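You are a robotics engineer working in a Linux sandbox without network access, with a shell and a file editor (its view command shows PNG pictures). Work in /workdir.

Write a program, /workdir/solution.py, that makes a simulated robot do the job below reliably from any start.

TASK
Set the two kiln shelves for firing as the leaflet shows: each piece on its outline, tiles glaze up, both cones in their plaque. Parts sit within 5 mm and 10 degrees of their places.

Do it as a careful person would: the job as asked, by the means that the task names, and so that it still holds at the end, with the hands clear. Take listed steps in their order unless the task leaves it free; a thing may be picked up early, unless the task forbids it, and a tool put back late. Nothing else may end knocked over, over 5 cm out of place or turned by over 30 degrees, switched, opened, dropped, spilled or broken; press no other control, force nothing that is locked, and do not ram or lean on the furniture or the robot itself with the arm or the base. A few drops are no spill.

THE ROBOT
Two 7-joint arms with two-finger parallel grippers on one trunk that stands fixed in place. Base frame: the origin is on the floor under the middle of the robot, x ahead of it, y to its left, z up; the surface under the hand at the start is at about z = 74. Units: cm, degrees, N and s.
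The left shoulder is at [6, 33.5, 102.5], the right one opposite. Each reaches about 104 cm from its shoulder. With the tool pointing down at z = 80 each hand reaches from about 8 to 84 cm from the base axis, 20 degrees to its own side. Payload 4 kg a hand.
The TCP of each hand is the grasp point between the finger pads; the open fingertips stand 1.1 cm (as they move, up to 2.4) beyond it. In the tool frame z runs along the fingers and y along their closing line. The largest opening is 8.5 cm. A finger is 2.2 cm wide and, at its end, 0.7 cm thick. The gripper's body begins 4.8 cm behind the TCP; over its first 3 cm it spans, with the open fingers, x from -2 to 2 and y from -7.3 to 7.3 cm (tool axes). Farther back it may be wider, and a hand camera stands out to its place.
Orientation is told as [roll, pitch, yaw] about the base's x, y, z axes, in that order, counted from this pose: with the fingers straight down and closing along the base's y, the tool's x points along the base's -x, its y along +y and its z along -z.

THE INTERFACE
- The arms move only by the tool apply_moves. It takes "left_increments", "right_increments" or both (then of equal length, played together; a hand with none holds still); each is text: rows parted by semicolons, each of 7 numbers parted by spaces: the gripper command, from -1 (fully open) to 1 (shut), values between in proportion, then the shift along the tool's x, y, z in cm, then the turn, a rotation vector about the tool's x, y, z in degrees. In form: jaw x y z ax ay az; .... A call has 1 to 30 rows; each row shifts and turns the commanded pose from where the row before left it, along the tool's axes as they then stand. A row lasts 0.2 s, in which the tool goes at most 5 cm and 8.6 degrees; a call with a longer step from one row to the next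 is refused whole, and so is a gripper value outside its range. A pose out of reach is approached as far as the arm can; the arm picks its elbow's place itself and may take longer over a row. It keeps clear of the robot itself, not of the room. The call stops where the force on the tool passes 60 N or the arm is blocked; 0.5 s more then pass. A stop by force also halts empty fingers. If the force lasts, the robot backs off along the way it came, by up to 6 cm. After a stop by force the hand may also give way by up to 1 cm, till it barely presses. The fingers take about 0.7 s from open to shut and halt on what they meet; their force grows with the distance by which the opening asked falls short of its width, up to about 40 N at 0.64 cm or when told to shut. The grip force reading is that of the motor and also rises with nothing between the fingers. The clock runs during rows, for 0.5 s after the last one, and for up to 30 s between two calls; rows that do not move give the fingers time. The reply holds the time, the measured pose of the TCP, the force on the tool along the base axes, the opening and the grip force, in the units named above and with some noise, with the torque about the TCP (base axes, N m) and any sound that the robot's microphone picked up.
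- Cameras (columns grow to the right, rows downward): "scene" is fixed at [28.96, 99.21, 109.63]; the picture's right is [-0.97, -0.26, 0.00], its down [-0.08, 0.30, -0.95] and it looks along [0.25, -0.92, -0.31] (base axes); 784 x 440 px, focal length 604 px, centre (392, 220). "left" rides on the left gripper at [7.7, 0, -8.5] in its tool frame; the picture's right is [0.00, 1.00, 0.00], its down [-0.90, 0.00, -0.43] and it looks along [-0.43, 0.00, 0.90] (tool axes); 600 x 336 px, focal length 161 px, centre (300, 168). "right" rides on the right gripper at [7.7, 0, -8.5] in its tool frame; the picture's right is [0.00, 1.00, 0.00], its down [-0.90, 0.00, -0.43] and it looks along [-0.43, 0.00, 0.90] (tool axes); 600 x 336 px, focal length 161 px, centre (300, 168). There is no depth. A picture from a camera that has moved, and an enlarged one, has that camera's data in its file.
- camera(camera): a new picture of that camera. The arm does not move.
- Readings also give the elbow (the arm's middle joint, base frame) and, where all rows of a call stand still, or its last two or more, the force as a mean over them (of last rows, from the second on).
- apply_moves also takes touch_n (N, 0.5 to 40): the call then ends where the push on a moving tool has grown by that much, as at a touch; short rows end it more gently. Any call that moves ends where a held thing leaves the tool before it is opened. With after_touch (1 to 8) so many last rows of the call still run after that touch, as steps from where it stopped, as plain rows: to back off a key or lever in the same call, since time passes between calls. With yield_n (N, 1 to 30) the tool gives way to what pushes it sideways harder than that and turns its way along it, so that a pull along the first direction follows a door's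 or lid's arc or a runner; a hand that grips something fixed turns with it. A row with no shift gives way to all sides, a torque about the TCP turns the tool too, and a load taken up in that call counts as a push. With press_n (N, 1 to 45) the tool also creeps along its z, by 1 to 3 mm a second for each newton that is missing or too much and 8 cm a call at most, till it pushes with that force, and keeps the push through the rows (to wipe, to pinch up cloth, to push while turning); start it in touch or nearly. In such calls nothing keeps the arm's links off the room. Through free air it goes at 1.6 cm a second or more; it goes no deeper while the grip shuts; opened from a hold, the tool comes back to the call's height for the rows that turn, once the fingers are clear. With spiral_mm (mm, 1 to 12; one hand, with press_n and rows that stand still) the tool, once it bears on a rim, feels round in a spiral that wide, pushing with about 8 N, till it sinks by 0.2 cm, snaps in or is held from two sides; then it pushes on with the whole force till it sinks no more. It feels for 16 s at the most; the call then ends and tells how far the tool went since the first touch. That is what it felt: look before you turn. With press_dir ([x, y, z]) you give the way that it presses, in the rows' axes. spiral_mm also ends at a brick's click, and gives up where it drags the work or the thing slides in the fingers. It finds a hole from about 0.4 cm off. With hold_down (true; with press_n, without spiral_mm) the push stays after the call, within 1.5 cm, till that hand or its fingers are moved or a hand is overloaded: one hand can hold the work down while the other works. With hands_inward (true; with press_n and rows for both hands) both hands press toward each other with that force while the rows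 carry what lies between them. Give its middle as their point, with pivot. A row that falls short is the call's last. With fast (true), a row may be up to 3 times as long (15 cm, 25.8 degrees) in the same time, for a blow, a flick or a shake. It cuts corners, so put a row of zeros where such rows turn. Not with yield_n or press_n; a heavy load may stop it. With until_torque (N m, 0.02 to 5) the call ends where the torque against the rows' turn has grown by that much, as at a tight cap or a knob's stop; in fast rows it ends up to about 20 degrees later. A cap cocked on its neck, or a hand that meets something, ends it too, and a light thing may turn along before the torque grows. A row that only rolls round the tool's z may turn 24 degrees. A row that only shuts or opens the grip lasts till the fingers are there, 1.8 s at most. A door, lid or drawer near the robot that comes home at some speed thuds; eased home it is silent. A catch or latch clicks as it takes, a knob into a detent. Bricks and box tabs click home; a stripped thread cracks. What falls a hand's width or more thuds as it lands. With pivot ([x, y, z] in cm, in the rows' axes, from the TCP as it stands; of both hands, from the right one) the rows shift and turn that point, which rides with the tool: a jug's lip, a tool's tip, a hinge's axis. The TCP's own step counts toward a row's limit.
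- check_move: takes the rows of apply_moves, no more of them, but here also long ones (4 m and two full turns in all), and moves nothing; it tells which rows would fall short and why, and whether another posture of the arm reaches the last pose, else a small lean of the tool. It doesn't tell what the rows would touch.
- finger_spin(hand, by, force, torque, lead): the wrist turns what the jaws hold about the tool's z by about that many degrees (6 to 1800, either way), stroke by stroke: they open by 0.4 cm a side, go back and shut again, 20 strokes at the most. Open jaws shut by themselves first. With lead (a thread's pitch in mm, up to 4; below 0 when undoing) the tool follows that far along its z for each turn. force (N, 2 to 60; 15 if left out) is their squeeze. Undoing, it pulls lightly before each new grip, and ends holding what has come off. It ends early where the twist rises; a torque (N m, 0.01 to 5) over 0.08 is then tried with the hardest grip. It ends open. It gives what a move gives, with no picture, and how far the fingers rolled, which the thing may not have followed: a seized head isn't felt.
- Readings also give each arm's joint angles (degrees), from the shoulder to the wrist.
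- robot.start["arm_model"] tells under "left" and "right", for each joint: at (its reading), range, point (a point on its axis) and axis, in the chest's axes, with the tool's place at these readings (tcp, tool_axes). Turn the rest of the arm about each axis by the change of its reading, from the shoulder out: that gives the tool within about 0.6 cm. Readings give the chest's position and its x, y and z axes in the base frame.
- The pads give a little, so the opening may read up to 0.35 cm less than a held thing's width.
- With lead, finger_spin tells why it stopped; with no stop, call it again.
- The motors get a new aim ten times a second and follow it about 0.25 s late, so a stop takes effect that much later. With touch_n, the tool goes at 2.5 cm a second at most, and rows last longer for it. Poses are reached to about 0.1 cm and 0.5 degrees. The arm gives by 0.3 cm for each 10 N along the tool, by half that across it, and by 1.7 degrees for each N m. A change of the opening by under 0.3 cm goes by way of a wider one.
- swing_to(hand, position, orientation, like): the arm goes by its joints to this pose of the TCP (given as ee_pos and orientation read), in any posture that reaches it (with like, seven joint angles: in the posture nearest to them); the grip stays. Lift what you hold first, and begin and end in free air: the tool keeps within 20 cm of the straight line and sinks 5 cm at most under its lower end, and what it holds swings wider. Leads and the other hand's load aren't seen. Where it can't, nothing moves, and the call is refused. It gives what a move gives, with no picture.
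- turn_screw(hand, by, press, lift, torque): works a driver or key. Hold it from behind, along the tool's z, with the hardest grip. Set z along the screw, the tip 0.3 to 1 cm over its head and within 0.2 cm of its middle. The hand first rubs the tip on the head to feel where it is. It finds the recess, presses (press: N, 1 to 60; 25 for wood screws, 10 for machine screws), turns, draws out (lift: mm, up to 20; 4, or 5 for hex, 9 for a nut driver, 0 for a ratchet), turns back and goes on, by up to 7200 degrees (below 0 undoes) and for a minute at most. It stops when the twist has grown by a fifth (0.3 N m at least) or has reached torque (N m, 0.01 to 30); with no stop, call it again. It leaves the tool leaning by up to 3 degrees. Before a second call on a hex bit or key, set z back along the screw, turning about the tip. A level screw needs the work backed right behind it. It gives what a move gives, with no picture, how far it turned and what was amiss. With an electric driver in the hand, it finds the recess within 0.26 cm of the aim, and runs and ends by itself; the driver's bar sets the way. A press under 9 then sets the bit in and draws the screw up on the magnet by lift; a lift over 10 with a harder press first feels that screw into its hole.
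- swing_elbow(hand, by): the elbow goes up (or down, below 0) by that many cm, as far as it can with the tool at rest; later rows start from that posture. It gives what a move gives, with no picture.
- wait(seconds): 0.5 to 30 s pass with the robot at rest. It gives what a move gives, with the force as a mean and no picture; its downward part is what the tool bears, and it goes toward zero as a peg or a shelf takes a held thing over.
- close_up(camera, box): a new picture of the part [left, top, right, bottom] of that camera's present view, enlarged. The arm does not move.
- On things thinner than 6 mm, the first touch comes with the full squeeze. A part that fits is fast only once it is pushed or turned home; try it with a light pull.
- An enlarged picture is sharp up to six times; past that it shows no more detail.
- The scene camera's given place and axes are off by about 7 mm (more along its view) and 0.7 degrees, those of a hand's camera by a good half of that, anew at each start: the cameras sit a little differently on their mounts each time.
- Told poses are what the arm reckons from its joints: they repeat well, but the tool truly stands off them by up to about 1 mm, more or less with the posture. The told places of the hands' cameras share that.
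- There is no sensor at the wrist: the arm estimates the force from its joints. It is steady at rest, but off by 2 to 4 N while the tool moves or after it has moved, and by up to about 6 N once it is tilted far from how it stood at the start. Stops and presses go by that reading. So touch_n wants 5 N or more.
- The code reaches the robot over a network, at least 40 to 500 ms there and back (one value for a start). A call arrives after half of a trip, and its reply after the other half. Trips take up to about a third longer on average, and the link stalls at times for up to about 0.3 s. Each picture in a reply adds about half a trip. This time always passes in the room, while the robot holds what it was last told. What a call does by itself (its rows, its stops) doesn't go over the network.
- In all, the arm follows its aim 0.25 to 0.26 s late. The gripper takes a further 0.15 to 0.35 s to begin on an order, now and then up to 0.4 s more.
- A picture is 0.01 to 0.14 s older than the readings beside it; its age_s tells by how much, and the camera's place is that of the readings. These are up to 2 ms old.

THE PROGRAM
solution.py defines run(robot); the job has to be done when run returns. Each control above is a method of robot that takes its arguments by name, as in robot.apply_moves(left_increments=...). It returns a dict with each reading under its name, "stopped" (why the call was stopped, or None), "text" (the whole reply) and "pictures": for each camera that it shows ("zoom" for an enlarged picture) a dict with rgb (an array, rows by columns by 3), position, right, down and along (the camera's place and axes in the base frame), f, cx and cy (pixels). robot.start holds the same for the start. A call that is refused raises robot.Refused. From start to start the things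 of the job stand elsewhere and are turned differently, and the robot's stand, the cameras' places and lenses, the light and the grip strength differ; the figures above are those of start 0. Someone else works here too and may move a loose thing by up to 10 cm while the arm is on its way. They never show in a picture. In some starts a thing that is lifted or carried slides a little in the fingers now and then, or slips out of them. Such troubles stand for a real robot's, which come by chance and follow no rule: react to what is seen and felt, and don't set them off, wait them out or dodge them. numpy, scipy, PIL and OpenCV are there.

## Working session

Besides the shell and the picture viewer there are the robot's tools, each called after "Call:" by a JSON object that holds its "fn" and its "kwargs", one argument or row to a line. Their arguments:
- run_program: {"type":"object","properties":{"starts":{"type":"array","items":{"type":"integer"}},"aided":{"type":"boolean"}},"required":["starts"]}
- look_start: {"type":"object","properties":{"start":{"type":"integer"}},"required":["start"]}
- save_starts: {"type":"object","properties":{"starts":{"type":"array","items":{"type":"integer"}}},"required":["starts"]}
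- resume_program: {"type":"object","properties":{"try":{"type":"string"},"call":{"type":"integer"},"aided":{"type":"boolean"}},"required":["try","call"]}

Start 0 reads:
clock: 0.0
left_ee_pos: [52.59, 13.81, 98.43]
left_orientation: [0.1, 0.0, 0.1]
left_contact_force: [0.0, 0.0, 0.0]
left_wrist_torque: [0.0, 0.0, 0.0]
left_finger_gap: 8.53
left_grasp_force: 0.1
left_joint angles: [4.0, 32.9, -31.4, 78.0, 17.1, 73.8, 143.9]
left_elbow: [28.51, 32.1, 138.01]
right_ee_pos: [48.01, -25.47, 104.83]
right_orientation: [0.0, 0.0, 0.0]
right_contact_force: [0.0, 0.0, 0.0]
right_wrist_torque: [0.0, 0.0, 0.0]
right_finger_gap: 8.53
right_grasp_force: 0.0
right_joint angles: [-33.1, 33.4, -73.6, 84.8, 32.0, 85.4, 139.7]
right_elbow: [24.52, -46.21, 137.9]
chest position: [-0.0, 0.0, 102.49]
chest axes: [[1.0, 0.0004, 0.0], [-0.0004, 1.0, 0.0], [0.0, 0.0, 1.0]]
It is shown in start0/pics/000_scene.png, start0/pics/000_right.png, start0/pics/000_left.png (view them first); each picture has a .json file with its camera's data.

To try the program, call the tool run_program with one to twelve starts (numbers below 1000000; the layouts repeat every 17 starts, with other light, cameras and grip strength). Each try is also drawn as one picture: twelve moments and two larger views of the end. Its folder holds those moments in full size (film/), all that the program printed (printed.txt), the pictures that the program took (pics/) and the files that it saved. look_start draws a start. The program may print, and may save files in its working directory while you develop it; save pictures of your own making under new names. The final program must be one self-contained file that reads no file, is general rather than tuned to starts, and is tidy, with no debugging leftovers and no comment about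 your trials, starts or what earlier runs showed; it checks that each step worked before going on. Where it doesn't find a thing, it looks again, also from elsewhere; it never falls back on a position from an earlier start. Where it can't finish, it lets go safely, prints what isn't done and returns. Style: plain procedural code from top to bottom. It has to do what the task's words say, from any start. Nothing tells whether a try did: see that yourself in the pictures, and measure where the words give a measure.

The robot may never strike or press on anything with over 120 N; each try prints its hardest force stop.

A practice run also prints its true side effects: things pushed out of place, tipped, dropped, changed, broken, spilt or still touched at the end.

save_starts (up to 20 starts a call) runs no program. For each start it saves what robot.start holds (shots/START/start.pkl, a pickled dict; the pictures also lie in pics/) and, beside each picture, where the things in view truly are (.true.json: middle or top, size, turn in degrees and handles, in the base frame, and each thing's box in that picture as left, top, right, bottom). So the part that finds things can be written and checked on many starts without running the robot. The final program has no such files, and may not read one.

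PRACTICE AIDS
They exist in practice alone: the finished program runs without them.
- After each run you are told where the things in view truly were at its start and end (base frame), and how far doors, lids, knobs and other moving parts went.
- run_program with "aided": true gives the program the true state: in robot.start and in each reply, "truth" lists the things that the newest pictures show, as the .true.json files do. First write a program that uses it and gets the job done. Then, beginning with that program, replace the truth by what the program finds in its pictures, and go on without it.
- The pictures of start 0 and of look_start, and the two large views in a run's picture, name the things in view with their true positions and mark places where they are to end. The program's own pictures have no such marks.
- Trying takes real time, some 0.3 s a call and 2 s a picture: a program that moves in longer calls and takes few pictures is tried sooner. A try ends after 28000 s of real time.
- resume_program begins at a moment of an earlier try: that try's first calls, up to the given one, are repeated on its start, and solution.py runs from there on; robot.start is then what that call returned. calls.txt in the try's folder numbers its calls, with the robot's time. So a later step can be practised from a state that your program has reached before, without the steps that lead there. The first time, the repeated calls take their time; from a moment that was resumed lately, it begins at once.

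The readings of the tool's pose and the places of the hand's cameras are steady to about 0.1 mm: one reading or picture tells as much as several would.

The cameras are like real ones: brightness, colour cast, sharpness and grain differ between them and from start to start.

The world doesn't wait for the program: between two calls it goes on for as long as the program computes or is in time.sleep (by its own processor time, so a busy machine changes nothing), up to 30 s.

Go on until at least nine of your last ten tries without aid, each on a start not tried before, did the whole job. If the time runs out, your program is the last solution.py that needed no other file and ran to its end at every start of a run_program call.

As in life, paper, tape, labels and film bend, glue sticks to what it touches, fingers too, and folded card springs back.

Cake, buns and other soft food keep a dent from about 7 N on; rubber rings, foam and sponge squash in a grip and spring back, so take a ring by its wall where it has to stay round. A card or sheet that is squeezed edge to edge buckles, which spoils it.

```bash
cd /workdir; ls -laR . | head -50; cat start0/pics/*.json; nproc; free -g; python3 -V; pip list 2>/dev/null
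```

```text
.:
total 16
drwxr-xr-x  4 agent agent 4096 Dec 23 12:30 .
drwxr-xr-x 22 root  root  4096 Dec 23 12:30 ..
drwxr-xr-x  2 agent agent 4096 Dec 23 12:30 pics
drwxr-xr-x  3 agent agent 4096 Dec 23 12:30 start0

./pics:
total 8
drwxr-xr-x 2 agent agent 4096 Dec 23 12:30 .
drwxr-xr-x 4 agent agent 4096 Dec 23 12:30 ..

./start0:
total 12
drwxr-xr-x 3 agent agent 4096 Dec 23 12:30 .
drwxr-xr-x 4 agent agent 4096 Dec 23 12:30 ..
drwxr-xr-x 2 agent agent 4096 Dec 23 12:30 pics

./start0/pics:
total 1144
drwxr-xr-x 2 agent agent   4096 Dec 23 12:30 .
drwxr-xr-x 3 agent agent   4096 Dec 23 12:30 ..
-rw-r--r-- 1 agent agent    187 Jan  1  1970 000_left.json
-rw-r--r-- 1 agent agent 294882 Jan  1  1970 000_left.png
-rw-r--r-- 1 agent agent    191 Jan  1  1970 000_right.json
-rw-r--r-- 1 agent agent 298703 Jan  1  1970 000_right.png
-rw-r--r-- 1 agent agent    197 Jan  1  1970 000_scene.json
-rw-r--r-- 1 agent agent 554962 Jan  1  1970 000_scene.png
{"position": [44.97, 13.71, 106.83], "right": [-0.001, 1.0, 0.0007], "down": [0.9029, 0.0006, 0.43], "along": [0.43, 0.001, -0.9029], "f": 161.3, "cx": 300.0, "cy": 168.0, "age_s": 0.043}{"position": [40.29, -25.45, 113.2], "right": [0.0003, 1.0, 0.0], "down": [0.9024, -0.0003, 0.4309], "along": [0.4309, -0.0001, -0.9024], "f": 161.3, "cx": 300.0, "cy": 168.0, "age_s": 0.025}{"position": [28.96, 99.21, 109.63], "right": [-0.9657, -0.2597, 0.0], "down": [-0.0815, 0.3031, -0.9495], "along": [0.2466, -0.9169, -0.3138], "f": 604.4, "cx": 392.0, "cy": 220.0, "age_s": 0.041}2
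               total        used        free      shared  buff/cache   available
Mem:               3           0           3           0           0           3
Swap:              0           0           0
Python 3.13.15
```

View /workdir/start0/pics/000_scene.png

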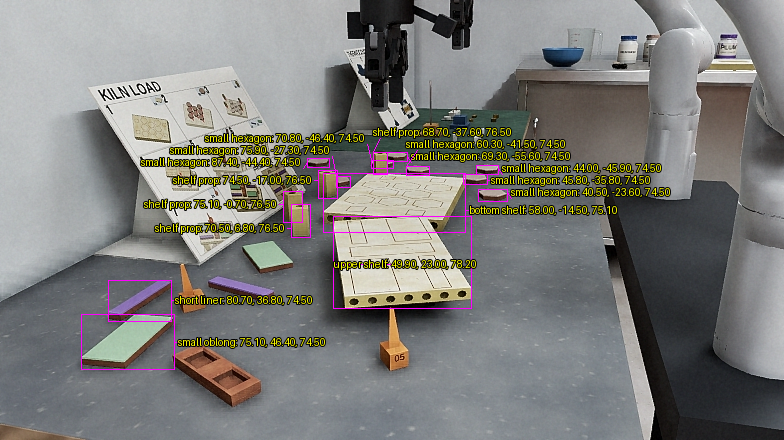

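View /workdir/start0/pics/000_left.png

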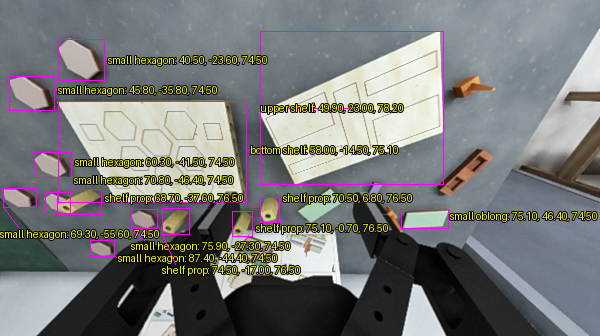

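View /workdir/start0/pics/000_right.png

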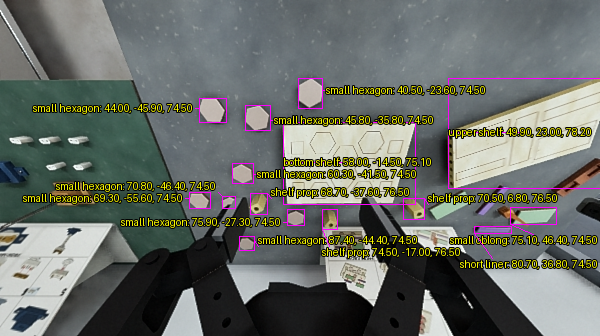

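Call:
{"fn": "save_starts", "kwargs": {
  "starts": [0,1,2,3,4,5,6,7,8,9,10,11,12,13,14,15,16]
}}

```text
shots/0: start.pkl, pics/000_scene.true.json, pics/000_right.true.json, pics/000_left.true.json
shots/1: start.pkl, pics/000_scene.true.json, pics/000_right.true.json, pics/000_left.true.json
shots/2: start.pkl, pics/000_scene.true.json, pics/000_right.true.json, pics/000_left.true.json
shots/3: start.pkl, pics/000_scene.true.json, pics/000_right.true.json, pics/000_left.true.json
shots/4: start.pkl, pics/000_scene.true.json, pics/000_right.true.json, pics/000_left.true.json
shots/5: start.pkl, pics/000_scene.true.json, pics/000_right.true.json, pics/000_left.true.json
shots/6: start.pkl, pics/000_scene.true.json, pics/000_right.true.json, pics/000_left.true.json
shots/7: start.pkl, pics/000_scene.true.json, pics/000_right.true.json, pics/000_left.true.json
shots/8: start.pkl, pics/000_scene.true.json, pics/000_right.true.json, pics/000_left.true.json
shots/9: start.pkl, pics/000_scene.true.json, pics/000_right.true.json, pics/000_left.true.json
shots/10: start.pkl, pics/000_scene.true.json, pics/000_right.true.json, pics/000_left.true.json
shots/11: start.pkl, pics/000_scene.true.json, pics/000_right.true.json, pics/000_left.true.json
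shots/12: start.pkl, pics/000_scene.true.json, pics/000_right.true.json, pics/000_left.true.json
shots/13: start.pkl, pics/000_scene.true.json, pics/000_right.true.json, pics/000_left.true.json
shots/14: start.pkl, pics/000_scene.true.json, pics/000_right.true.json, pics/000_left.true.json
shots/15: start.pkl, pics/000_scene.true.json, pics/000_right.true.json, pics/000_left.true.json
shots/16: start.pkl, pics/000_scene.true.json, pics/000_right.true.json, pics/000_left.true.json
```

```bash
cd /workdir; ls -R shots | head -30; ls pics | head; cat shots/0/*.true.json | head -200; python3 -c "
import numpy, scipy, cv2, PIL; print(numpy.__version__, scipy.__version__, cv2.__version__, PIL.__version__)"
```

```text
shots:
0
1
10
11
12
13
14
15
16
2
3
4
5
6
7
8
9

shots/0:
pics
start.pkl

shots/0/pics:
000_left.json
000_left.png
000_left.true.json
000_right.json
000_right.png
000_right.true.json
2.3.5 1.16.1 4.12.0 12.3.0cat: 'shots/0/*.true.json': No such file or directory
```

```bash
cd /workdir; for f in shots/0/pics/*.true.json; do echo $f; cat $f; echo; done; python3 -c "
import pickle
d=pickle.load(open('shots/0/start.pkl','rb'))
for k,v in d.items():
    if k!='pictures': print(k, v)
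print({k:{a:(b if a!='rgb' else b.shape) for a,b in v.items()} for k,v in d['pictures'].items()})
"
```

```text
shots/0/pics/000_left.true.json
{"time_s": 0.0, "things": [{"name": "bottom shelf", "centre": [58.0, -14.5, 75.1], "size": [30.0, 22.0, 2.2], "yaw": -89.0, "tilt": 0, "foot_top_z": [74.0, 76.2], "box": [58, 101, 246, 202]}, {"name": "upper shelf", "centre": [49.9, 23.0, 78.2], "size": [28.0, 15.0, 1.5], "yaw": -67.0, "tilt": 0, "foot_top_z": [77.5, 79.0], "box": [260, 31, 443, 184]}, {"name": "small hexagon", "centre": [40.5, -23.6, 74.5], "size": [5.9, 5.1, 1.0], "yaw": -2.0, "tilt": 0, "foot_top_z": [74.0, 75.1], "box": [58, 39, 104, 80]}, {"name": "small hexagon", "centre": [69.3, -55.6, 74.5], "size": [5.9, 5.1, 1.0], "yaw": 91.0, "tilt": 0, "foot_top_z": [74.0, 75.1], "box": [3, 188, 36, 207]}, {"name": "small hexagon", "centre": [75.9, -27.3, 74.5], "size": [5.9, 5.1, 1.0], "yaw": -124.0, "tilt": 0, "foot_top_z": [74.0, 75.0], "box": [131, 209, 157, 228]}, {"name": "small hexagon", "centre": [45.8, -35.8, 74.5], "size": [5.9, 5.1, 1.0], "yaw": -137.0, "tilt": 0, "foot_top_z": [74.0, 75.0], "box": [9, 76, 54, 110]}, {"name": "small hexagon", "centre": [44.0, -45.9, 74.5], "size": [5.9, 5.1, 1.0], "yaw": 149.0, "tilt": 0, "foot_top_z": [74.0, 75.0]}, {"name": "small hexagon", "centre": [60.3, -41.5, 74.5], "size": [5.9, 5.1, 1.0], "yaw": 56.0, "tilt": 0, "foot_top_z": [74.0, 75.0], "box": [34, 152, 71, 177]}, {"name": "small hexagon", "centre": [70.8, -46.4, 74.5], "size": [5.9, 5.1, 1.0], "yaw": 178.0, "tilt": 0, "foot_top_z": [74.0, 75.1], "box": [45, 192, 70, 213]}, {"name": "small hexagon", "centre": [87.4, -44.4, 74.5], "size": [5.9, 5.1, 1.0], "yaw": 101.0, "tilt": 0, "foot_top_z": [74.0, 75.1], "box": [90, 240, 114, 256]}, {"name": "shelf prop", "centre":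 [68.7, -37.6, 76.5], "size": [2.8, 2.8, 5.1], "yaw": 119.0, "tilt": 0, "foot_top_z": [74.0, 79.1], "box": [57, 189, 101, 214]}, {"name": "shelf prop", "centre": [75.1, -0.7, 76.5], "size": [2.8, 2.8, 5.1], "yaw": -137.0, "tilt": 0, "foot_top_z": [74.0, 79.1], "box": [232, 211, 252, 236]}, {"name": "shelf prop", "centre": [74.5, -17.0, 76.5], "size": [2.8, 2.8, 5.1], "yaw": -29.0, "tilt": 0, "foot_top_z": [74.0, 79.1], "box": [162, 208, 189, 234]}, {"name": "shelf prop", "centre": [70.5, 6.8, 76.5], "size": [2.8, 2.8, 5.1], "yaw": -159.0, "tilt": 0, "foot_top_z": [74.0, 79.1], "box": [260, 197, 279, 222]}, {"name": "small oblong", "centre": [75.1, 46.4, 74.5], "size": [10.2, 5.1, 1.0], "yaw": 95.0, "tilt": 0, "foot_top_z": [74.0, 75.0], "box": [401, 209, 448, 228]}, {"name": "short liner", "centre": [80.7, 36.8, 74.5], "size": [10.2, 1.9, 1.0], "yaw": -92.0, "tilt": 0, "foot_top_z": [74.0, 75.0]}]}
shots/0/pics/000_right.true.json
{"time_s": 0.0, "things": [{"name": "bottom shelf", "centre": [58.0, -14.5, 75.1], "size": [30.0, 22.0, 2.2], "yaw": -89.0, "tilt": 0, "foot_top_z": [74.0, 76.2], "box": [283, 122, 415, 204]}, {"name": "upper shelf", "centre": [49.9, 23.0, 78.2], "size": [28.0, 15.0, 1.5], "yaw": -67.0, "tilt": 0, "foot_top_z": [77.5, 79.0], "box": [448, 78, 600, 188]}, {"name": "small hexagon", "centre": [40.5, -23.6, 74.5], "size": [5.9, 5.1, 1.0], "yaw": -2.0, "tilt": 0, "foot_top_z": [74.0, 75.1], "box": [298, 78, 322, 108]}, {"name": "small hexagon", "centre": [69.3, -55.6, 74.5], "size": [5.9, 5.1, 1.0], "yaw": 91.0, "tilt": 0, "foot_top_z": [74.0, 75.1], "box": [189, 192, 210, 208]}, {"name": "small hexagon", "centre": [75.9, -27.3, 74.5], "size": [5.9, 5.1, 1.0], "yaw": -124.0, "tilt": 0, "foot_top_z": [74.0, 75.0], "box": [287, 209, 304, 225]}, {"name":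 "small hexagon", "centre": [45.8, -35.8, 74.5], "size": [5.9, 5.1, 1.0], "yaw": -137.0, "tilt": 0, "foot_top_z": [74.0, 75.0], "box": [245, 105, 270, 130]}, {"name": "small hexagon", "centre": [44.0, -45.9, 74.5], "size": [5.9, 5.1, 1.0], "yaw": 149.0, "tilt": 0, "foot_top_z": [74.0, 75.0], "box": [199, 98, 226, 122]}, {"name": "small hexagon", "centre": [60.3, -41.5, 74.5], "size": [5.9, 5.1, 1.0], "yaw": 56.0, "tilt": 0, "foot_top_z": [74.0, 75.0], "box": [232, 163, 253, 183]}, {"name": "small hexagon", "centre": [70.8, -46.4, 74.5], "size": [5.9, 5.1, 1.0], "yaw": 178.0, "tilt": 0, "foot_top_z": [74.0, 75.1], "box": [222, 196, 235, 208]}, {"name": "small hexagon", "centre": [87.4, -44.4, 74.5], "size": [5.9, 5.1, 1.0], "yaw": 101.0, "tilt": 0, "foot_top_z": [74.0, 75.1], "box": [239, 236, 254, 250]}, {"name": "shelf prop", "centre": [68.7, -37.6, 76.5], "size": [2.8, 2.8, 5.1], "yaw": 119.0, "tilt": 0, "foot_top_z": [74.0, 79.1], "box": [250, 193, 267, 214]}, {"name": "shelf prop", "centre": [75.1, -0.7, 76.5], "size": [2.8, 2.8, 5.1], "yaw": -137.0, "tilt": 0, "foot_top_z": [74.0, 79.1]}, {"name": "shelf prop", "centre": [74.5, -17.0, 76.5], "size": [2.8, 2.8, 5.1], "yaw": -29.0, "tilt": 0, "foot_top_z": [74.0, 79.1], "box": [322, 209, 337, 229]}, {"name": "shelf prop", "centre": [70.5, 6.8, 76.5], "size": [2.8, 2.8, 5.1], "yaw": -159.0, "tilt": 0, "foot_top_z": [74.0, 79.1], "box": [403, 198, 424, 219]}, {"name": "small oblong", "centre": [75.1, 46.4, 74.5], "size": [10.2, 5.1, 1.0], "yaw": 95.0, "tilt": 0, "foot_top_z": [74.0, 75.0], "box": [510, 207, 556, 224]}, {"name": "short liner", "centre": [80.7, 36.8, 74.5], "size": [10.2, 1.9, 1.0], "yaw": -92.0, "tilt": 0, "foot_top_z": [74.0, 75.0], "box": [474, 226, 511, 233]}]}
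shots/0/pics/000_scene.true.json
{"time_s": 0.0, "things": [{"name": "bottom shelf", "centre": [58.0, -14.5, 75.1], "size": [30.0, 22.0, 2.2], "yaw": -89.0, "tilt": 0, "foot_top_z": [74.0, 76.2], "box": [323, 173, 465, 232]}, {"name": "upper shelf", "centre": [49.9, 23.0, 78.2], "size": [28.0, 15.0, 1.5], "yaw": -67.0, "tilt": 0, "foot_top_z": [77.5, 79.0], "box": [333, 216, 471, 308]}, {"name": "small hexagon", "centre": [40.5, -23.6, 74.5], "size": [5.9, 5.1, 1.0], "yaw": -2.0, "tilt": 0, "foot_top_z": [74.0, 75.1], "box": [478, 189, 507, 201]}, {"name": "small hexagon", "centre": [69.3, -55.6, 74.5], "size": [5.9, 5.1, 1.0], "yaw": 91.0, "tilt": 0, "foot_top_z": [74.0, 75.1], "box": [387, 152, 407, 161]}, {"name": "small hexagon", "centre": [75.9, -27.3, 74.5], "size": [5.9, 5.1, 1.0], "yaw": -124.0, "tilt": 0, "foot_top_z": [74.0, 75.0], "box": [336, 176, 350, 187]}, {"name": "small hexagon", "centre": [45.8, -35.8, 74.5], "size": [5.9, 5.1, 1.0], "yaw": -137.0, "tilt": 0, "foot_top_z": [74.0, 75.0], "box": [463, 174, 487, 184]}, {"name": "small hexagon", "centre": [44.0, -45.9, 74.5], "size": [5.9, 5.1, 1.0], "yaw": 149.0, "tilt": 0, "foot_top_z": [74.0, 75.0], "box": [476, 165, 498, 174]}, {"name": "small hexagon", "centre": [60.3, -41.5, 74.5], "size": [5.9, 5.1, 1.0], "yaw": 56.0, "tilt": 0, "foot_top_z": [74.0, 75.0], "box": [406, 166, 429, 175]}, {"name": "small hexagon", "centre": [70.8, -46.4, 74.5], "size": [5.9, 5.1, 1.0], "yaw": 178.0, "tilt": 0, "foot_top_z": [74.0, 75.1], "box": [371, 160, 393, 168]}, {"name": "small hexagon", "centre": [87.4, -44.4, 74.5], "size": [5.9, 5.1, 1.0], "yaw": 101.0, "tilt": 0, "foot_top_z": [74.0, 75.1], "box": [307, 158, 329, 167]}, {"name": "shelf prop", "centre": [68.7, -37.6, 76.5], "size": [2.8, 2.8, 5.1], "yaw": 119.0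, "tilt": 0, "foot_top_z": [74.0, 79.1], "box": [373, 152, 387, 174]}, {"name": "shelf prop", "centre": [75.1, -0.7, 76.5], "size": [2.8, 2.8, 5.1], "yaw": -137.0, "tilt": 0, "foot_top_z": [74.0, 79.1], "box": [283, 191, 302, 222]}, {"name": "shelf prop", "centre": [74.5, -17.0, 76.5], "size": [2.8, 2.8, 5.1], "yaw": -29.0, "tilt": 0, "foot_top_z": [74.0, 79.1], "box": [318, 170, 337, 198]}, {"name": "shelf prop", "centre": [70.5, 6.8, 76.5], "size": [2.8, 2.8, 5.1], "yaw": -159.0, "tilt": 0, "foot_top_z": [74.0, 79.1], "box": [291, 204, 310, 237]}, {"name": "small oblong", "centre": [75.1, 46.4, 74.5], "size": [10.2, 5.1, 1.0], "yaw": 95.0, "tilt": 0, "foot_top_z": [74.0, 75.0], "box": [81, 314, 174, 369]}, {"name": "short liner", "centre": [80.7, 36.8, 74.5], "size": [10.2, 1.9, 1.0], "yaw": -92.0, "tilt": 0, "foot_top_z": [74.0, 75.0], "box": [108, 280, 171, 321]}]}
stopped None
text clock: 0.0
left_ee_pos: [52.59, 13.81, 98.43]
left_orientation: [0.1, 0.0, 0.1]
left_contact_force: [0.0, 0.0, 0.0]
left_wrist_torque: [0.0, 0.0, 0.0]
left_finger_gap: 8.53
left_grasp_force: 0.1
left_joint angles: [4.0, 32.9, -31.4, 78.0, 17.1, 73.8, 143.9]
left_elbow: [28.51, 32.1, 138.01]
right_ee_pos: [48.01, -25.47, 104.83]
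right_orientation: [0.0, 0.0, 0.0]
right_contact_force: [0.0, 0.0, 0.0]
right_wrist_torque: [0.0, 0.0, 0.0]
right_finger_gap: 8.53
right_grasp_force: 0.0
right_joint angles: [-33.1, 33.4, -73.6, 84.8, 32.0, 85.4, 139.7]
right_elbow: [24.52, -46.21, 137.9]
chest position: [-0.0, 0.0, 102.49]
chest axes: [[1.0, 0.0004, 0.0], [-0.0004, 1.0, 0.0], [0.0, 0.0, 1.0]]
clock 0.0
left_ee_pos [52.59, 13.81, 98.43]
left_orientation [0.1, 0.0, 0.1]
left_contact_force [0.0, 0.0, 0.0]
left_wrist_torque [0.0, 0.0, 0.0]
left_finger_gap 8.53
left_grasp_force 0.1
left_joint angles [4.0, 32.9, -31.4, 78.0, 17.1, 73.8, 143.9]
left_elbow [28.51, 32.1, 138.01]
right_ee_pos [48.01, -25.47, 104.83]
right_orientation [0.0, 0.0, 0.0]
right_contact_force [0.0, 0.0, 0.0]
right_wrist_torque [0.0, 0.0, 0.0]
right_finger_gap 8.53
right_grasp_force 0.0
right_joint angles [-33.1, 33.4, -73.6, 84.8, 32.0, 85.4, 139.7]
right_elbow [24.52, -46.21, 137.9]
chest position [-0.0, 0.0, 102.49]
chest axes [[1.0, 0.0004, 0.0], [-0.0004, 1.0, 0.0], [0.0, 0.0, 1.0]]
arm_model {'left': {'at': [4.03, 32.89, -31.36, 78.04, 17.14, 73.83, 143.86], 'range': [[-175.0, 175.0], [-126.0, 126.0], [-175.0, 175.0], [2.0, 145.0], [-175.0, 175.0], [-117.0, 117.0], [-175.0, 175.0]], 'point': [[6.0, 33.0, -12.84], [6.04, 33.54, 0.0], [17.48, 33.37, 17.67], [28.56, 32.04, 35.51], [44.42, 19.74, 29.86], [52.63, 13.74, 26.9], [52.61, 13.74, 10.16]], 'axis': [[0.0, 0.0, -1.0], [0.0703, 0.9975, 0.0], [0.5417, -0.0382, 0.8397], [0.496, 0.8211, -0.2826], [0.7762, -0.5651, -0.2796], [0.5887, 0.8084, 0.0004], [-0.0007, 0.001, -1.0]], 'slides': [False, False, False, False, False, False, False], 'tcp': [52.6, 13.76, -4.05], 'tool_axes': [[-1.0, -0.0013, 0.0007], [-0.0013, 1.0, 0.001], [-0.0007, 0.001, -1.0]]}, 'right': {'at': [-33.13, 33.44, -73.65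, 84.8, 32.04, 85.42, 139.69], 'range': [[-175.0, 175.0], [-126.0, 126.0], [-175.0, 175.0], [2.0, 145.0], [-175.0, 175.0], [-117.0, 117.0], [-175.0, 175.0]], 'point': [[6.0, -33.0, -12.84], [5.71, -33.45, 0.0], [15.07, -40.32, 17.55], [24.45, -46.23, 35.45], [39.96, -32.35, 34.14], [48.0, -25.51, 33.3], [48.0, -25.48, 16.56]], 'axis': [[0.0, 0.0, 1.0], [0.5466, 0.8374, 0.0], [-0.4615, 0.3012, -0.8344], [-0.5166, 0.6734, 0.5288], [-0.76, -0.6451, 0.079], [-0.6471, 0.7624, 0.0], [-0.0006, -0.0005, 1.0]], 'slides': [False, False, False, False, False, False, False], 'tcp': [48.01, -25.48, 2.35], 'tool_axes': [[-1.0, -0.0002, -0.0006], [-0.0002, 1.0, 0.0005], [0.0006, 0.0005, -1.0]]}}
{'scene': {'position': array([ 28.96,  99.21, 109.63]), 'right': array([-0.9657, -0.2597,  0.    ]), 'down': array([-0.0815,  0.3031, -0.9495]), 'along': array([ 0.2466, -0.9169, -0.3138]), 'f': 604.4, 'cx': 392.0, 'cy': 220.0, 'age_s': 0.041, 'rgb': (440, 784, 3)}, 'right': {'position': array([ 40.29, -25.45, 113.2 ]), 'right': array([3.e-04, 1.e+00, 0.e+00]), 'down': array([ 9.024e-01, -3.000e-04,  4.309e-01]), 'along': array([ 4.309e-01, -1.000e-04, -9.024e-01]), 'f': 161.3, 'cx': 300.0, 'cy': 168.0, 'age_s': 0.025, 'rgb': (336, 600, 3)}, 'left': {'position': array([ 44.97,  13.71, 106.83]), 'right': array([-1.e-03,  1.e+00,  7.e-04]), 'down': array([9.029e-01, 6.000e-04, 4.300e-01]), 'along': array([ 0.43  ,  0.001 , -0.9029]), 'f': 161.3, 'cx': 300.0, 'cy': 168.0, 'age_s': 0.043, 'rgb': (336, 600, 3)}}
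```

View /workdir/shots/0/pics/000_scene.png

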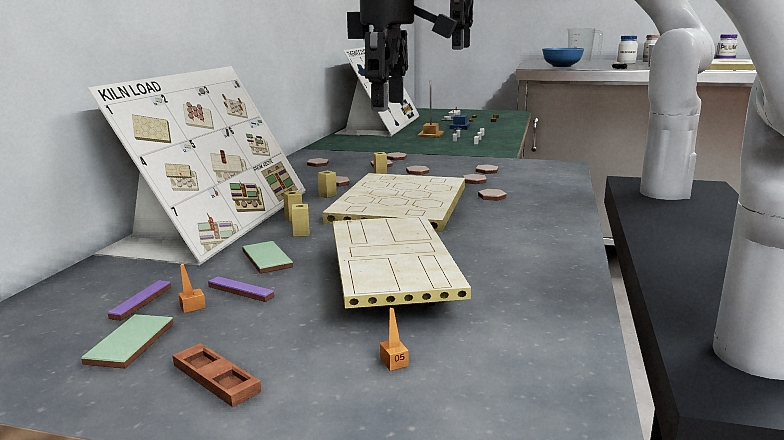

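```bash
cd /workdir; mkdir -p my; python3 -c "
from PIL import Image
for k,rng in enumerate([range(1,7),range(7,13),range(13,17)]):
    im=Image.new('RGB',(784*2,440*3))
    for j,i in enumerate(rng):
        im.paste(Image.open(f'shots/{i}/pics/000_scene.png'),((j%2)*784,(j//2)*440))
    im.save(f'my/m{k}.png')
"
cat > solution.py <<'E'
import numpy as np
def run(robot):
    r=robot.close_up(camera='scene',box=[80,55,320,270])
    print(r['text'])
    print({k:v['rgb'].shape for k,v in r['pictures'].items()})
    # left hand: look at the leaflet
    p=np.array(robot.start['left_ee_pos'])
    r=robot.apply_moves(left_increments=';'.join(['-1 -1 1.5 -1 0 -8 0']*6))
    print(r['text'])
    print(r.keys(), r['pictures'].keys())
    r=robot.camera(camera='left')
    r=robot.close_up(camera='left',box=[150,50,450,250])
    print({k:(v['rgb'].shape,v['f'],v['cx'],v['cy']) for k,v in r['pictures'].items()})
E
```

```text
(no output)
```

Call:
{"fn": "run_program", "kwargs": {
  "starts": [0],
  "aided": true
}}

```text
start 0: the program ran to its end; ended at 3 s after 4 calls; force stops 0; side effects: none; picture: runs/002_start0/film.png
truly, at the start (base frame, cm): bottom shelf middle [58.0, -14.5, 75.1], turned -89.0 degrees; upper shelf middle [49.9, 23.0, 78.2], turned -67.0 degrees; small hexagon middle [40.5, -23.6, 74.5], turned -2.0 degrees; small hexagon middle [69.3, -55.6, 74.5], turned 91.0 degrees; small hexagon middle [75.9, -27.3, 74.5], turned -124.0 degrees; small hexagon middle [45.8, -35.8, 74.5], turned -137.0 degrees; small hexagon middle [44.0, -45.9, 74.5], turned 149.0 degrees; small hexagon middle [60.3, -41.5, 74.5], turned 56.0 degrees; small hexagon middle [70.8, -46.4, 74.5], turned 178.0 degrees; small hexagon middle [87.4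, -44.4, 74.5], turned 101.0 degrees; shelf prop middle [68.7, -37.6, 76.5], turned 119.0 degrees; shelf prop middle [75.1, -0.7, 76.5], turned -137.0 degrees; shelf prop middle [74.5, -17.0, 76.5], turned -29.0 degrees; shelf prop middle [70.5, 6.8, 76.5], turned -159.0 degrees; small oblong middle [75.1, 46.4, 74.5], turned 95.0 degrees; short liner middle [80.7, 36.8, 74.5], turned -92.0 degrees
truly, at the end (base frame, cm): bottom shelf middle [58.0, -14.5, 75.1], turned -89.0 degrees; upper shelf middle [49.9, 23.0, 78.2], turned -67.0 degrees; small hexagon middle [40.5, -23.6, 74.5], turned -2.0 degrees; small hexagon middle [69.3, -55.6, 74.5], turned 91.0 degrees; small hexagon middle [75.9, -27.3, 74.5], turned -124.0 degrees; small hexagon middle [45.8, -35.8, 74.5], turned -137.0 degrees; small hexagon middle [44.0, -45.9, 74.5], turned 149.0 degrees; small hexagon middle [60.3, -41.5, 74.5], turned 56.0 degrees; small hexagon middle [70.8, -46.4, 74.5], turned 178.0 degrees; small hexagon middle [87.4, -44.4, 74.5], turned 101.0 degrees; shelf prop middle [68.7, -37.6, 76.5], turned 119.0 degrees; shelf prop middle [75.1, -0.7, 76.5], turned -137.0 degrees; shelf prop middle [74.5, -17.0, 76.5], turned -29.0 degrees; shelf prop middle [70.5, 6.8, 76.5], turned -159.0 degrees; small oblong middle [75.1, 46.4, 74.5], turned 95.0 degrees; short liner middle [80.7, 36.8, 74.5], turned -92.0 degrees
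2.05 times; it has an f, cx and cy of its own
{'zoom': (440, 784, 3)}
clock: 2.2
left_ee_pos: [56.09, 22.8, 105.89]
left_orientation: [-0.1, -48.0, -0.1]
left_contact_force: [0.7, -0.2, -1.4]
left_wrist_torque: [0.21, -0.02, 0.01]
left_finger_gap: 8.53
left_grasp_force: 0.1
left_joint angles: [4.3, 4.8, -17.1, 119.9, 61.5, 18.8, 106.3]
left_elbow: [9.28, 33.31, 144.4]
right_ee_pos: [48.01, -25.48, 104.83]
right_orientation: [0.0, 0.0, 0.0]
right_contact_force: [2.2, 0.2, 0.0]
right_wrist_torque: [0.04, 0.3, -0.02]
right_finger_gap: 8.53
right_grasp_force: 0.0
right_joint angles: [-33.1, 33.5, -73.6, 84.8, 32.0, 85.4, 139.7]
right_elbow: [24.52, -46.21, 137.9]
left joints allow a turn about the tool's z of: [70.0, -280.0]
chest position: [-0.0, 0.0, 102.49]
chest axes: [[1.0, 0.0, 0.0], [0.0, 1.0, 0.0], [0.0, 0.0, 1.0]]
dict_keys(['stopped', 'text', 'clock', 'left_ee_pos', 'left_orientation', 'left_contact_force', 'left_wrist_torque', 'left_finger_gap', 'left_grasp_force', 'left_joint angles', 'left_elbow', 'right_ee_pos', 'right_orientation', 'right_contact_force', 'right_wrist_torque', 'right_finger_gap', 'right_grasp_force', 'right_joint angles', 'right_elbow', "left joints allow a turn about the tool's z of", 'chest position', 'chest axes', 'truth', 'pictures']) dict_keys([])
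{'zoom': ((336, 600, 3), 270.9, 300.0, 198.2)}
```

View /workdir/my/m0.png

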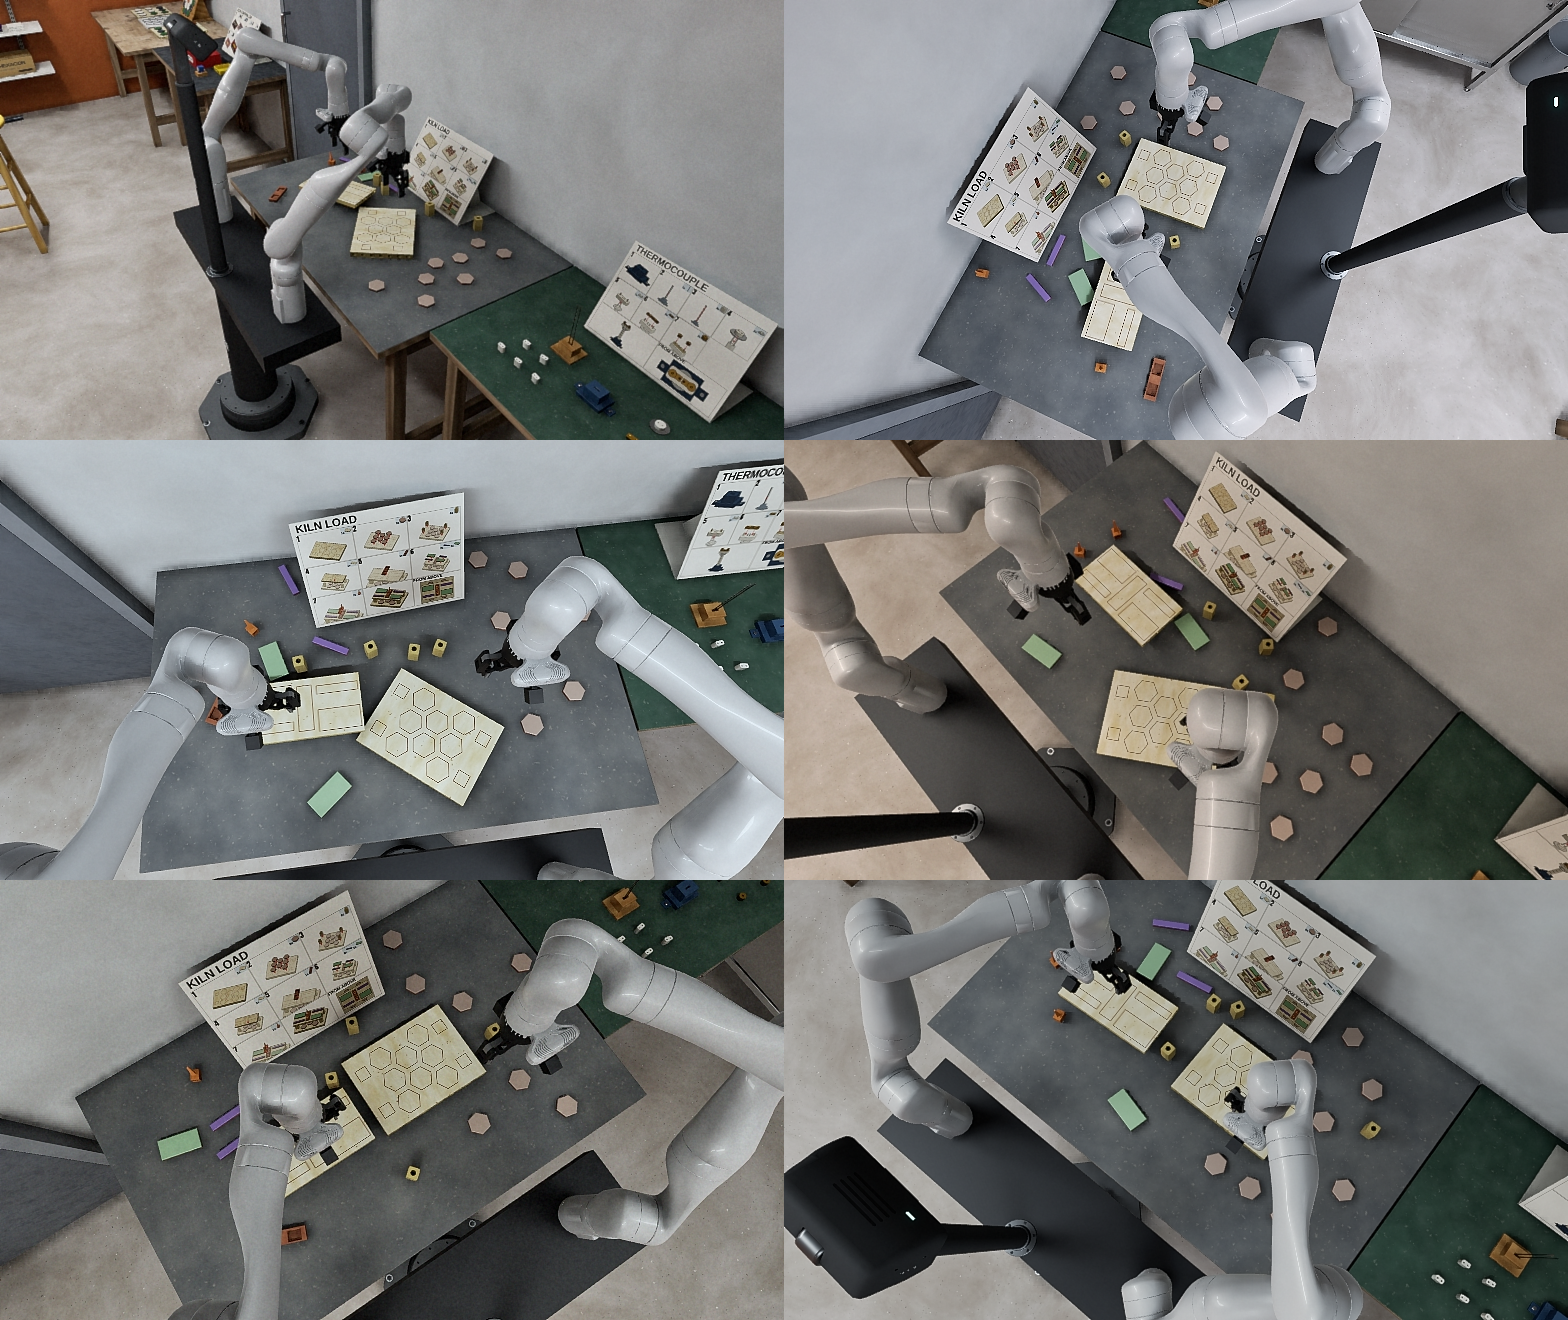

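View /workdir/my/m1.png

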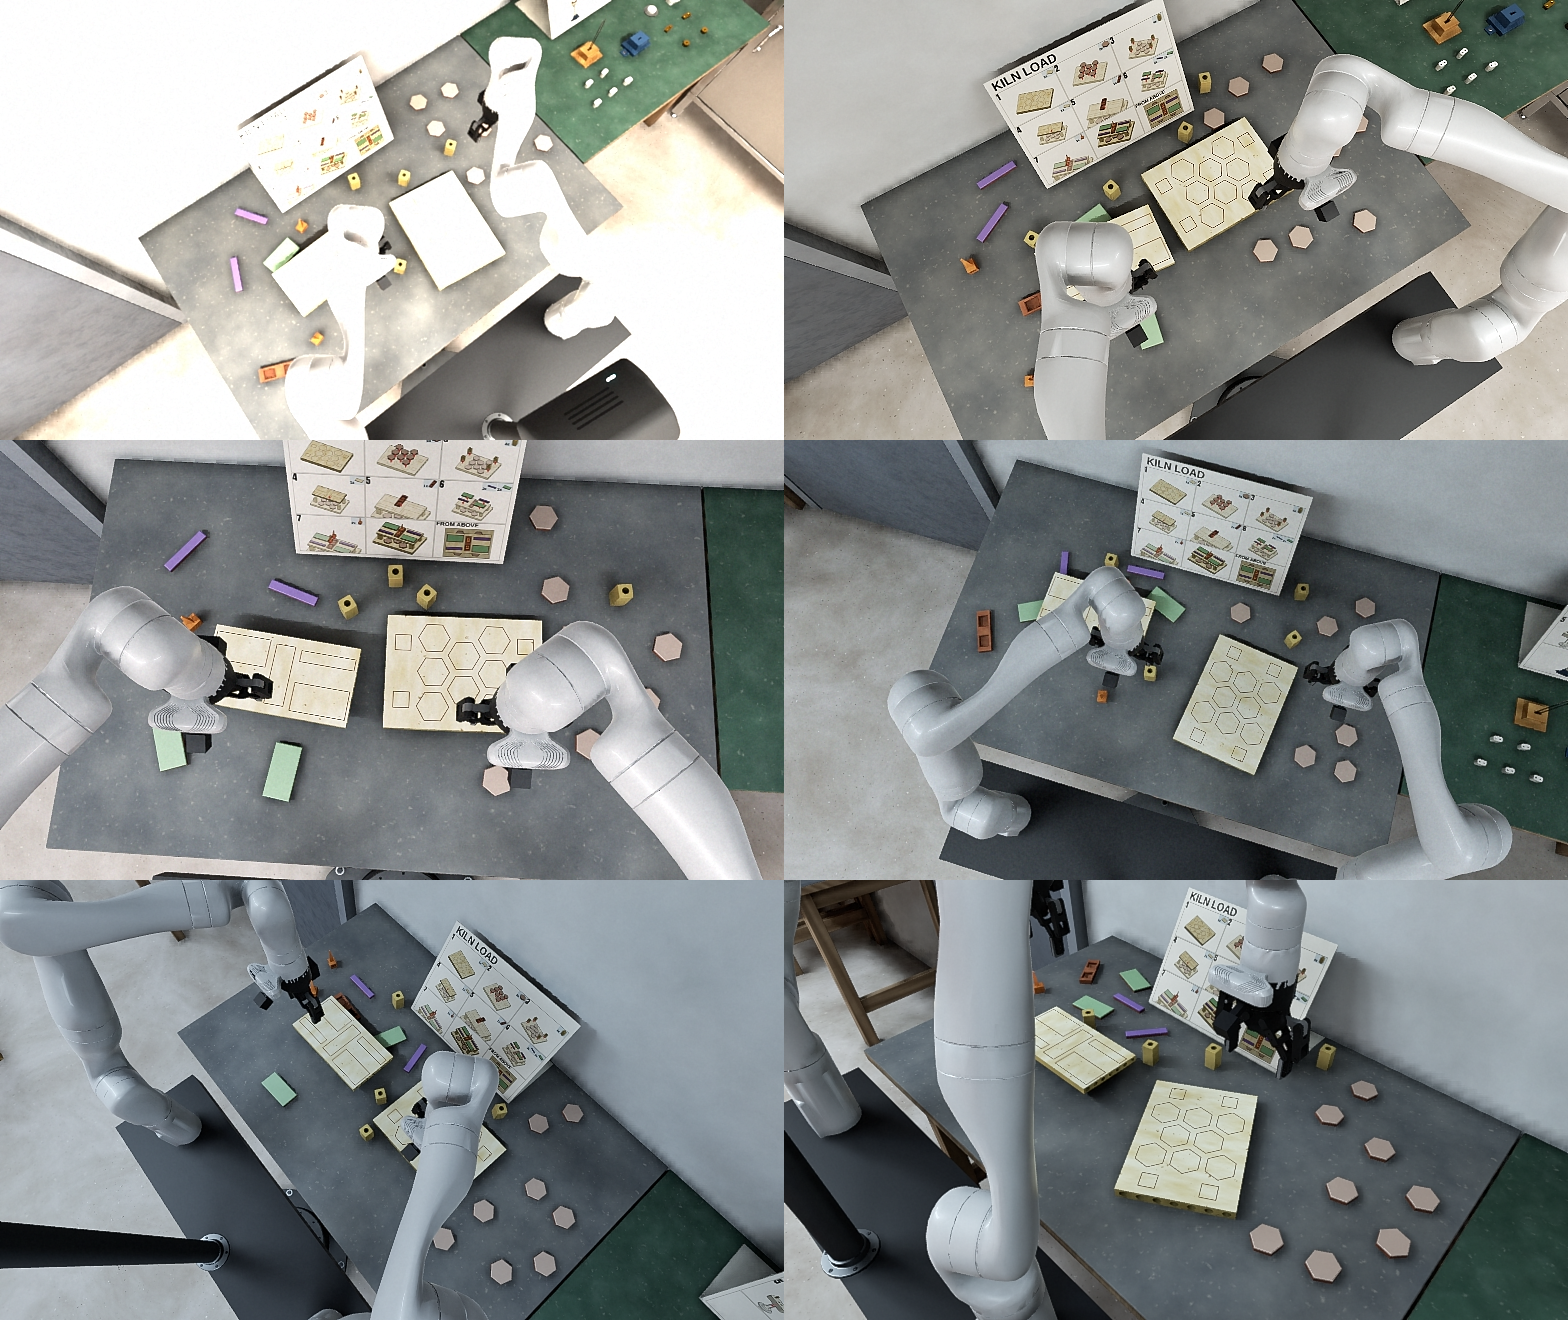

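View /workdir/my/m2.png

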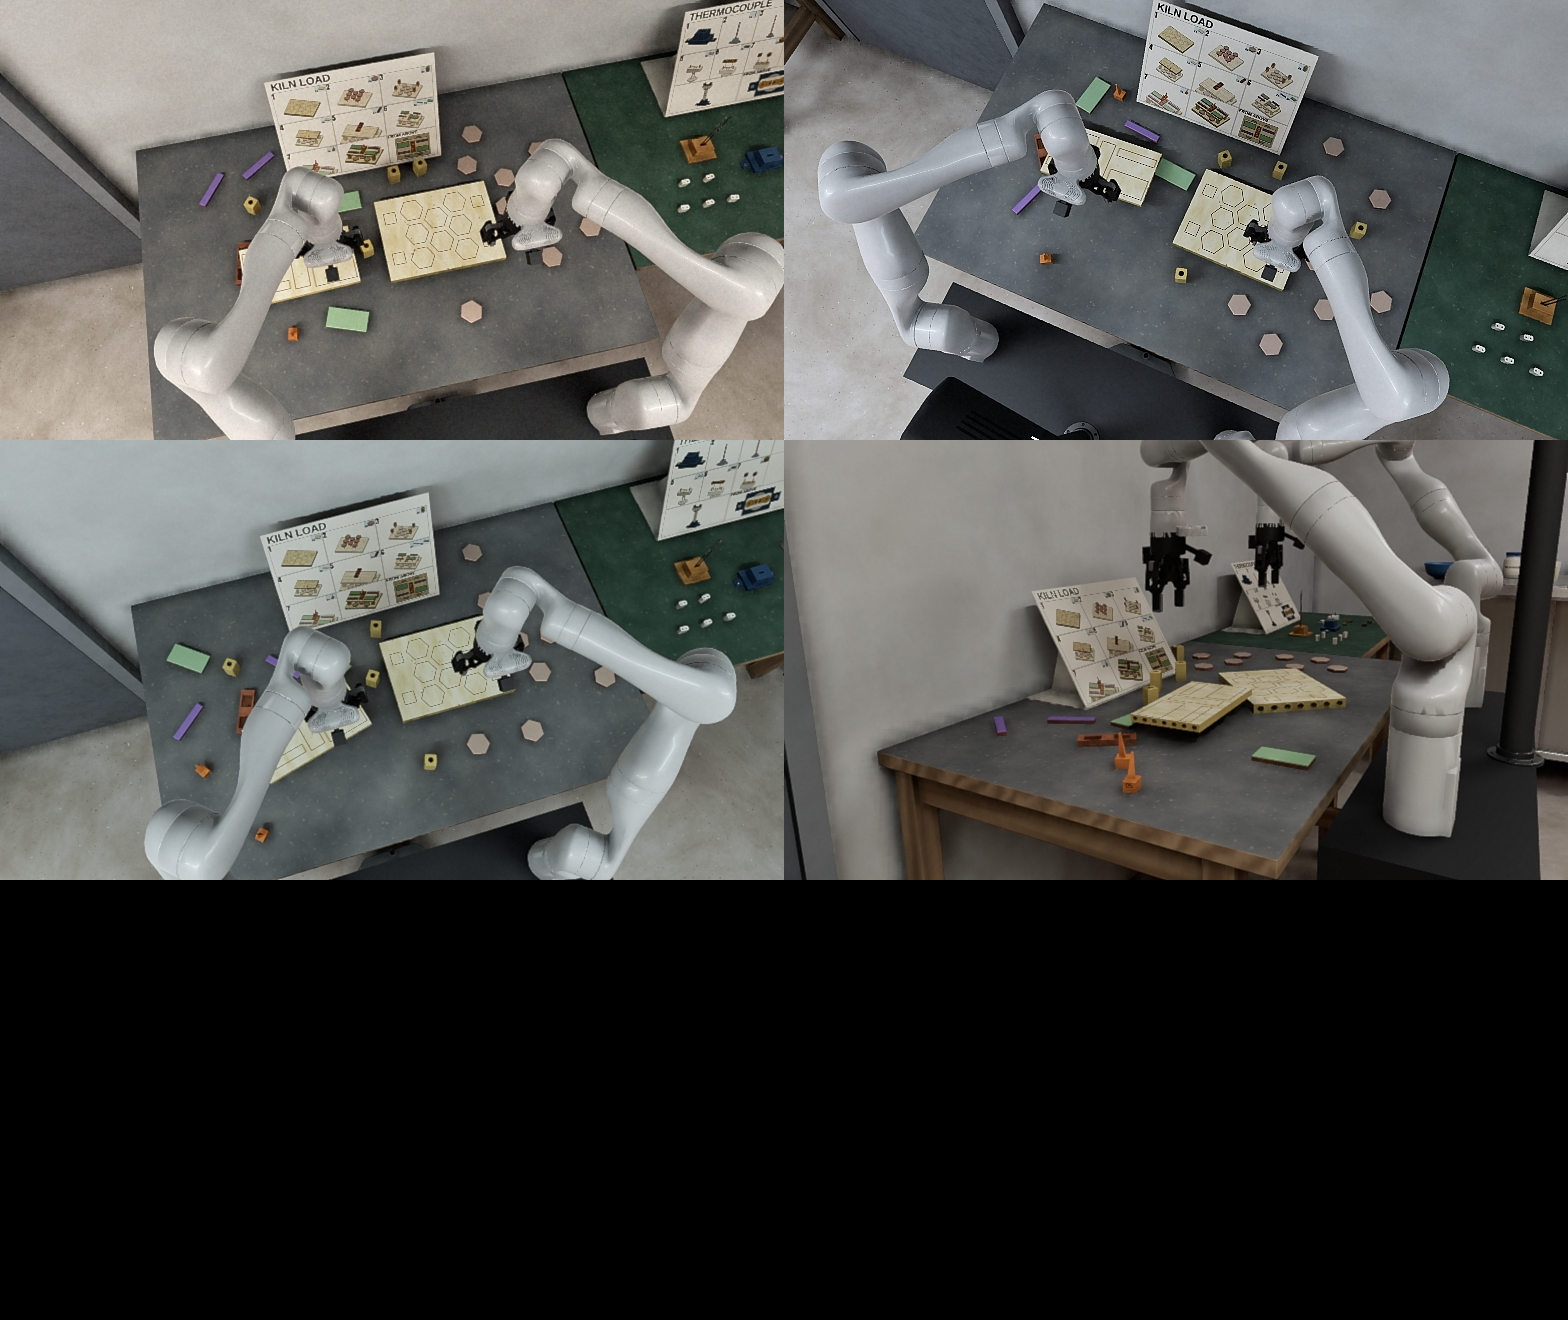

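```bash
cd /workdir; ls -R runs; cat runs/002_start0/calls.txt
```

```text
runs:
002_start0

runs/002_start0:
calls.txt
film
film.png
pics
printed.txt
solution.py

runs/002_start0/film:
00_0s.png
01_0s.png
02_0s.png
03_0s.png
04_0s.png
05_0s.png
06_3s.png
07_3s.png
08_3s.png
09_3s.png
10_3s.png
11_3s.png

runs/002_start0/pics:
000_left.json
000_left.png
000_right.json
000_right.png
000_scene.json
000_scene.png
001_zoom.json
001_zoom.png
003_left.json
003_left.png
004_zoom.json
004_zoom.png
1 0.1 s close_up
2 2.2 s apply_moves
3 2.3 s camera
4 2.4 s close_up
```

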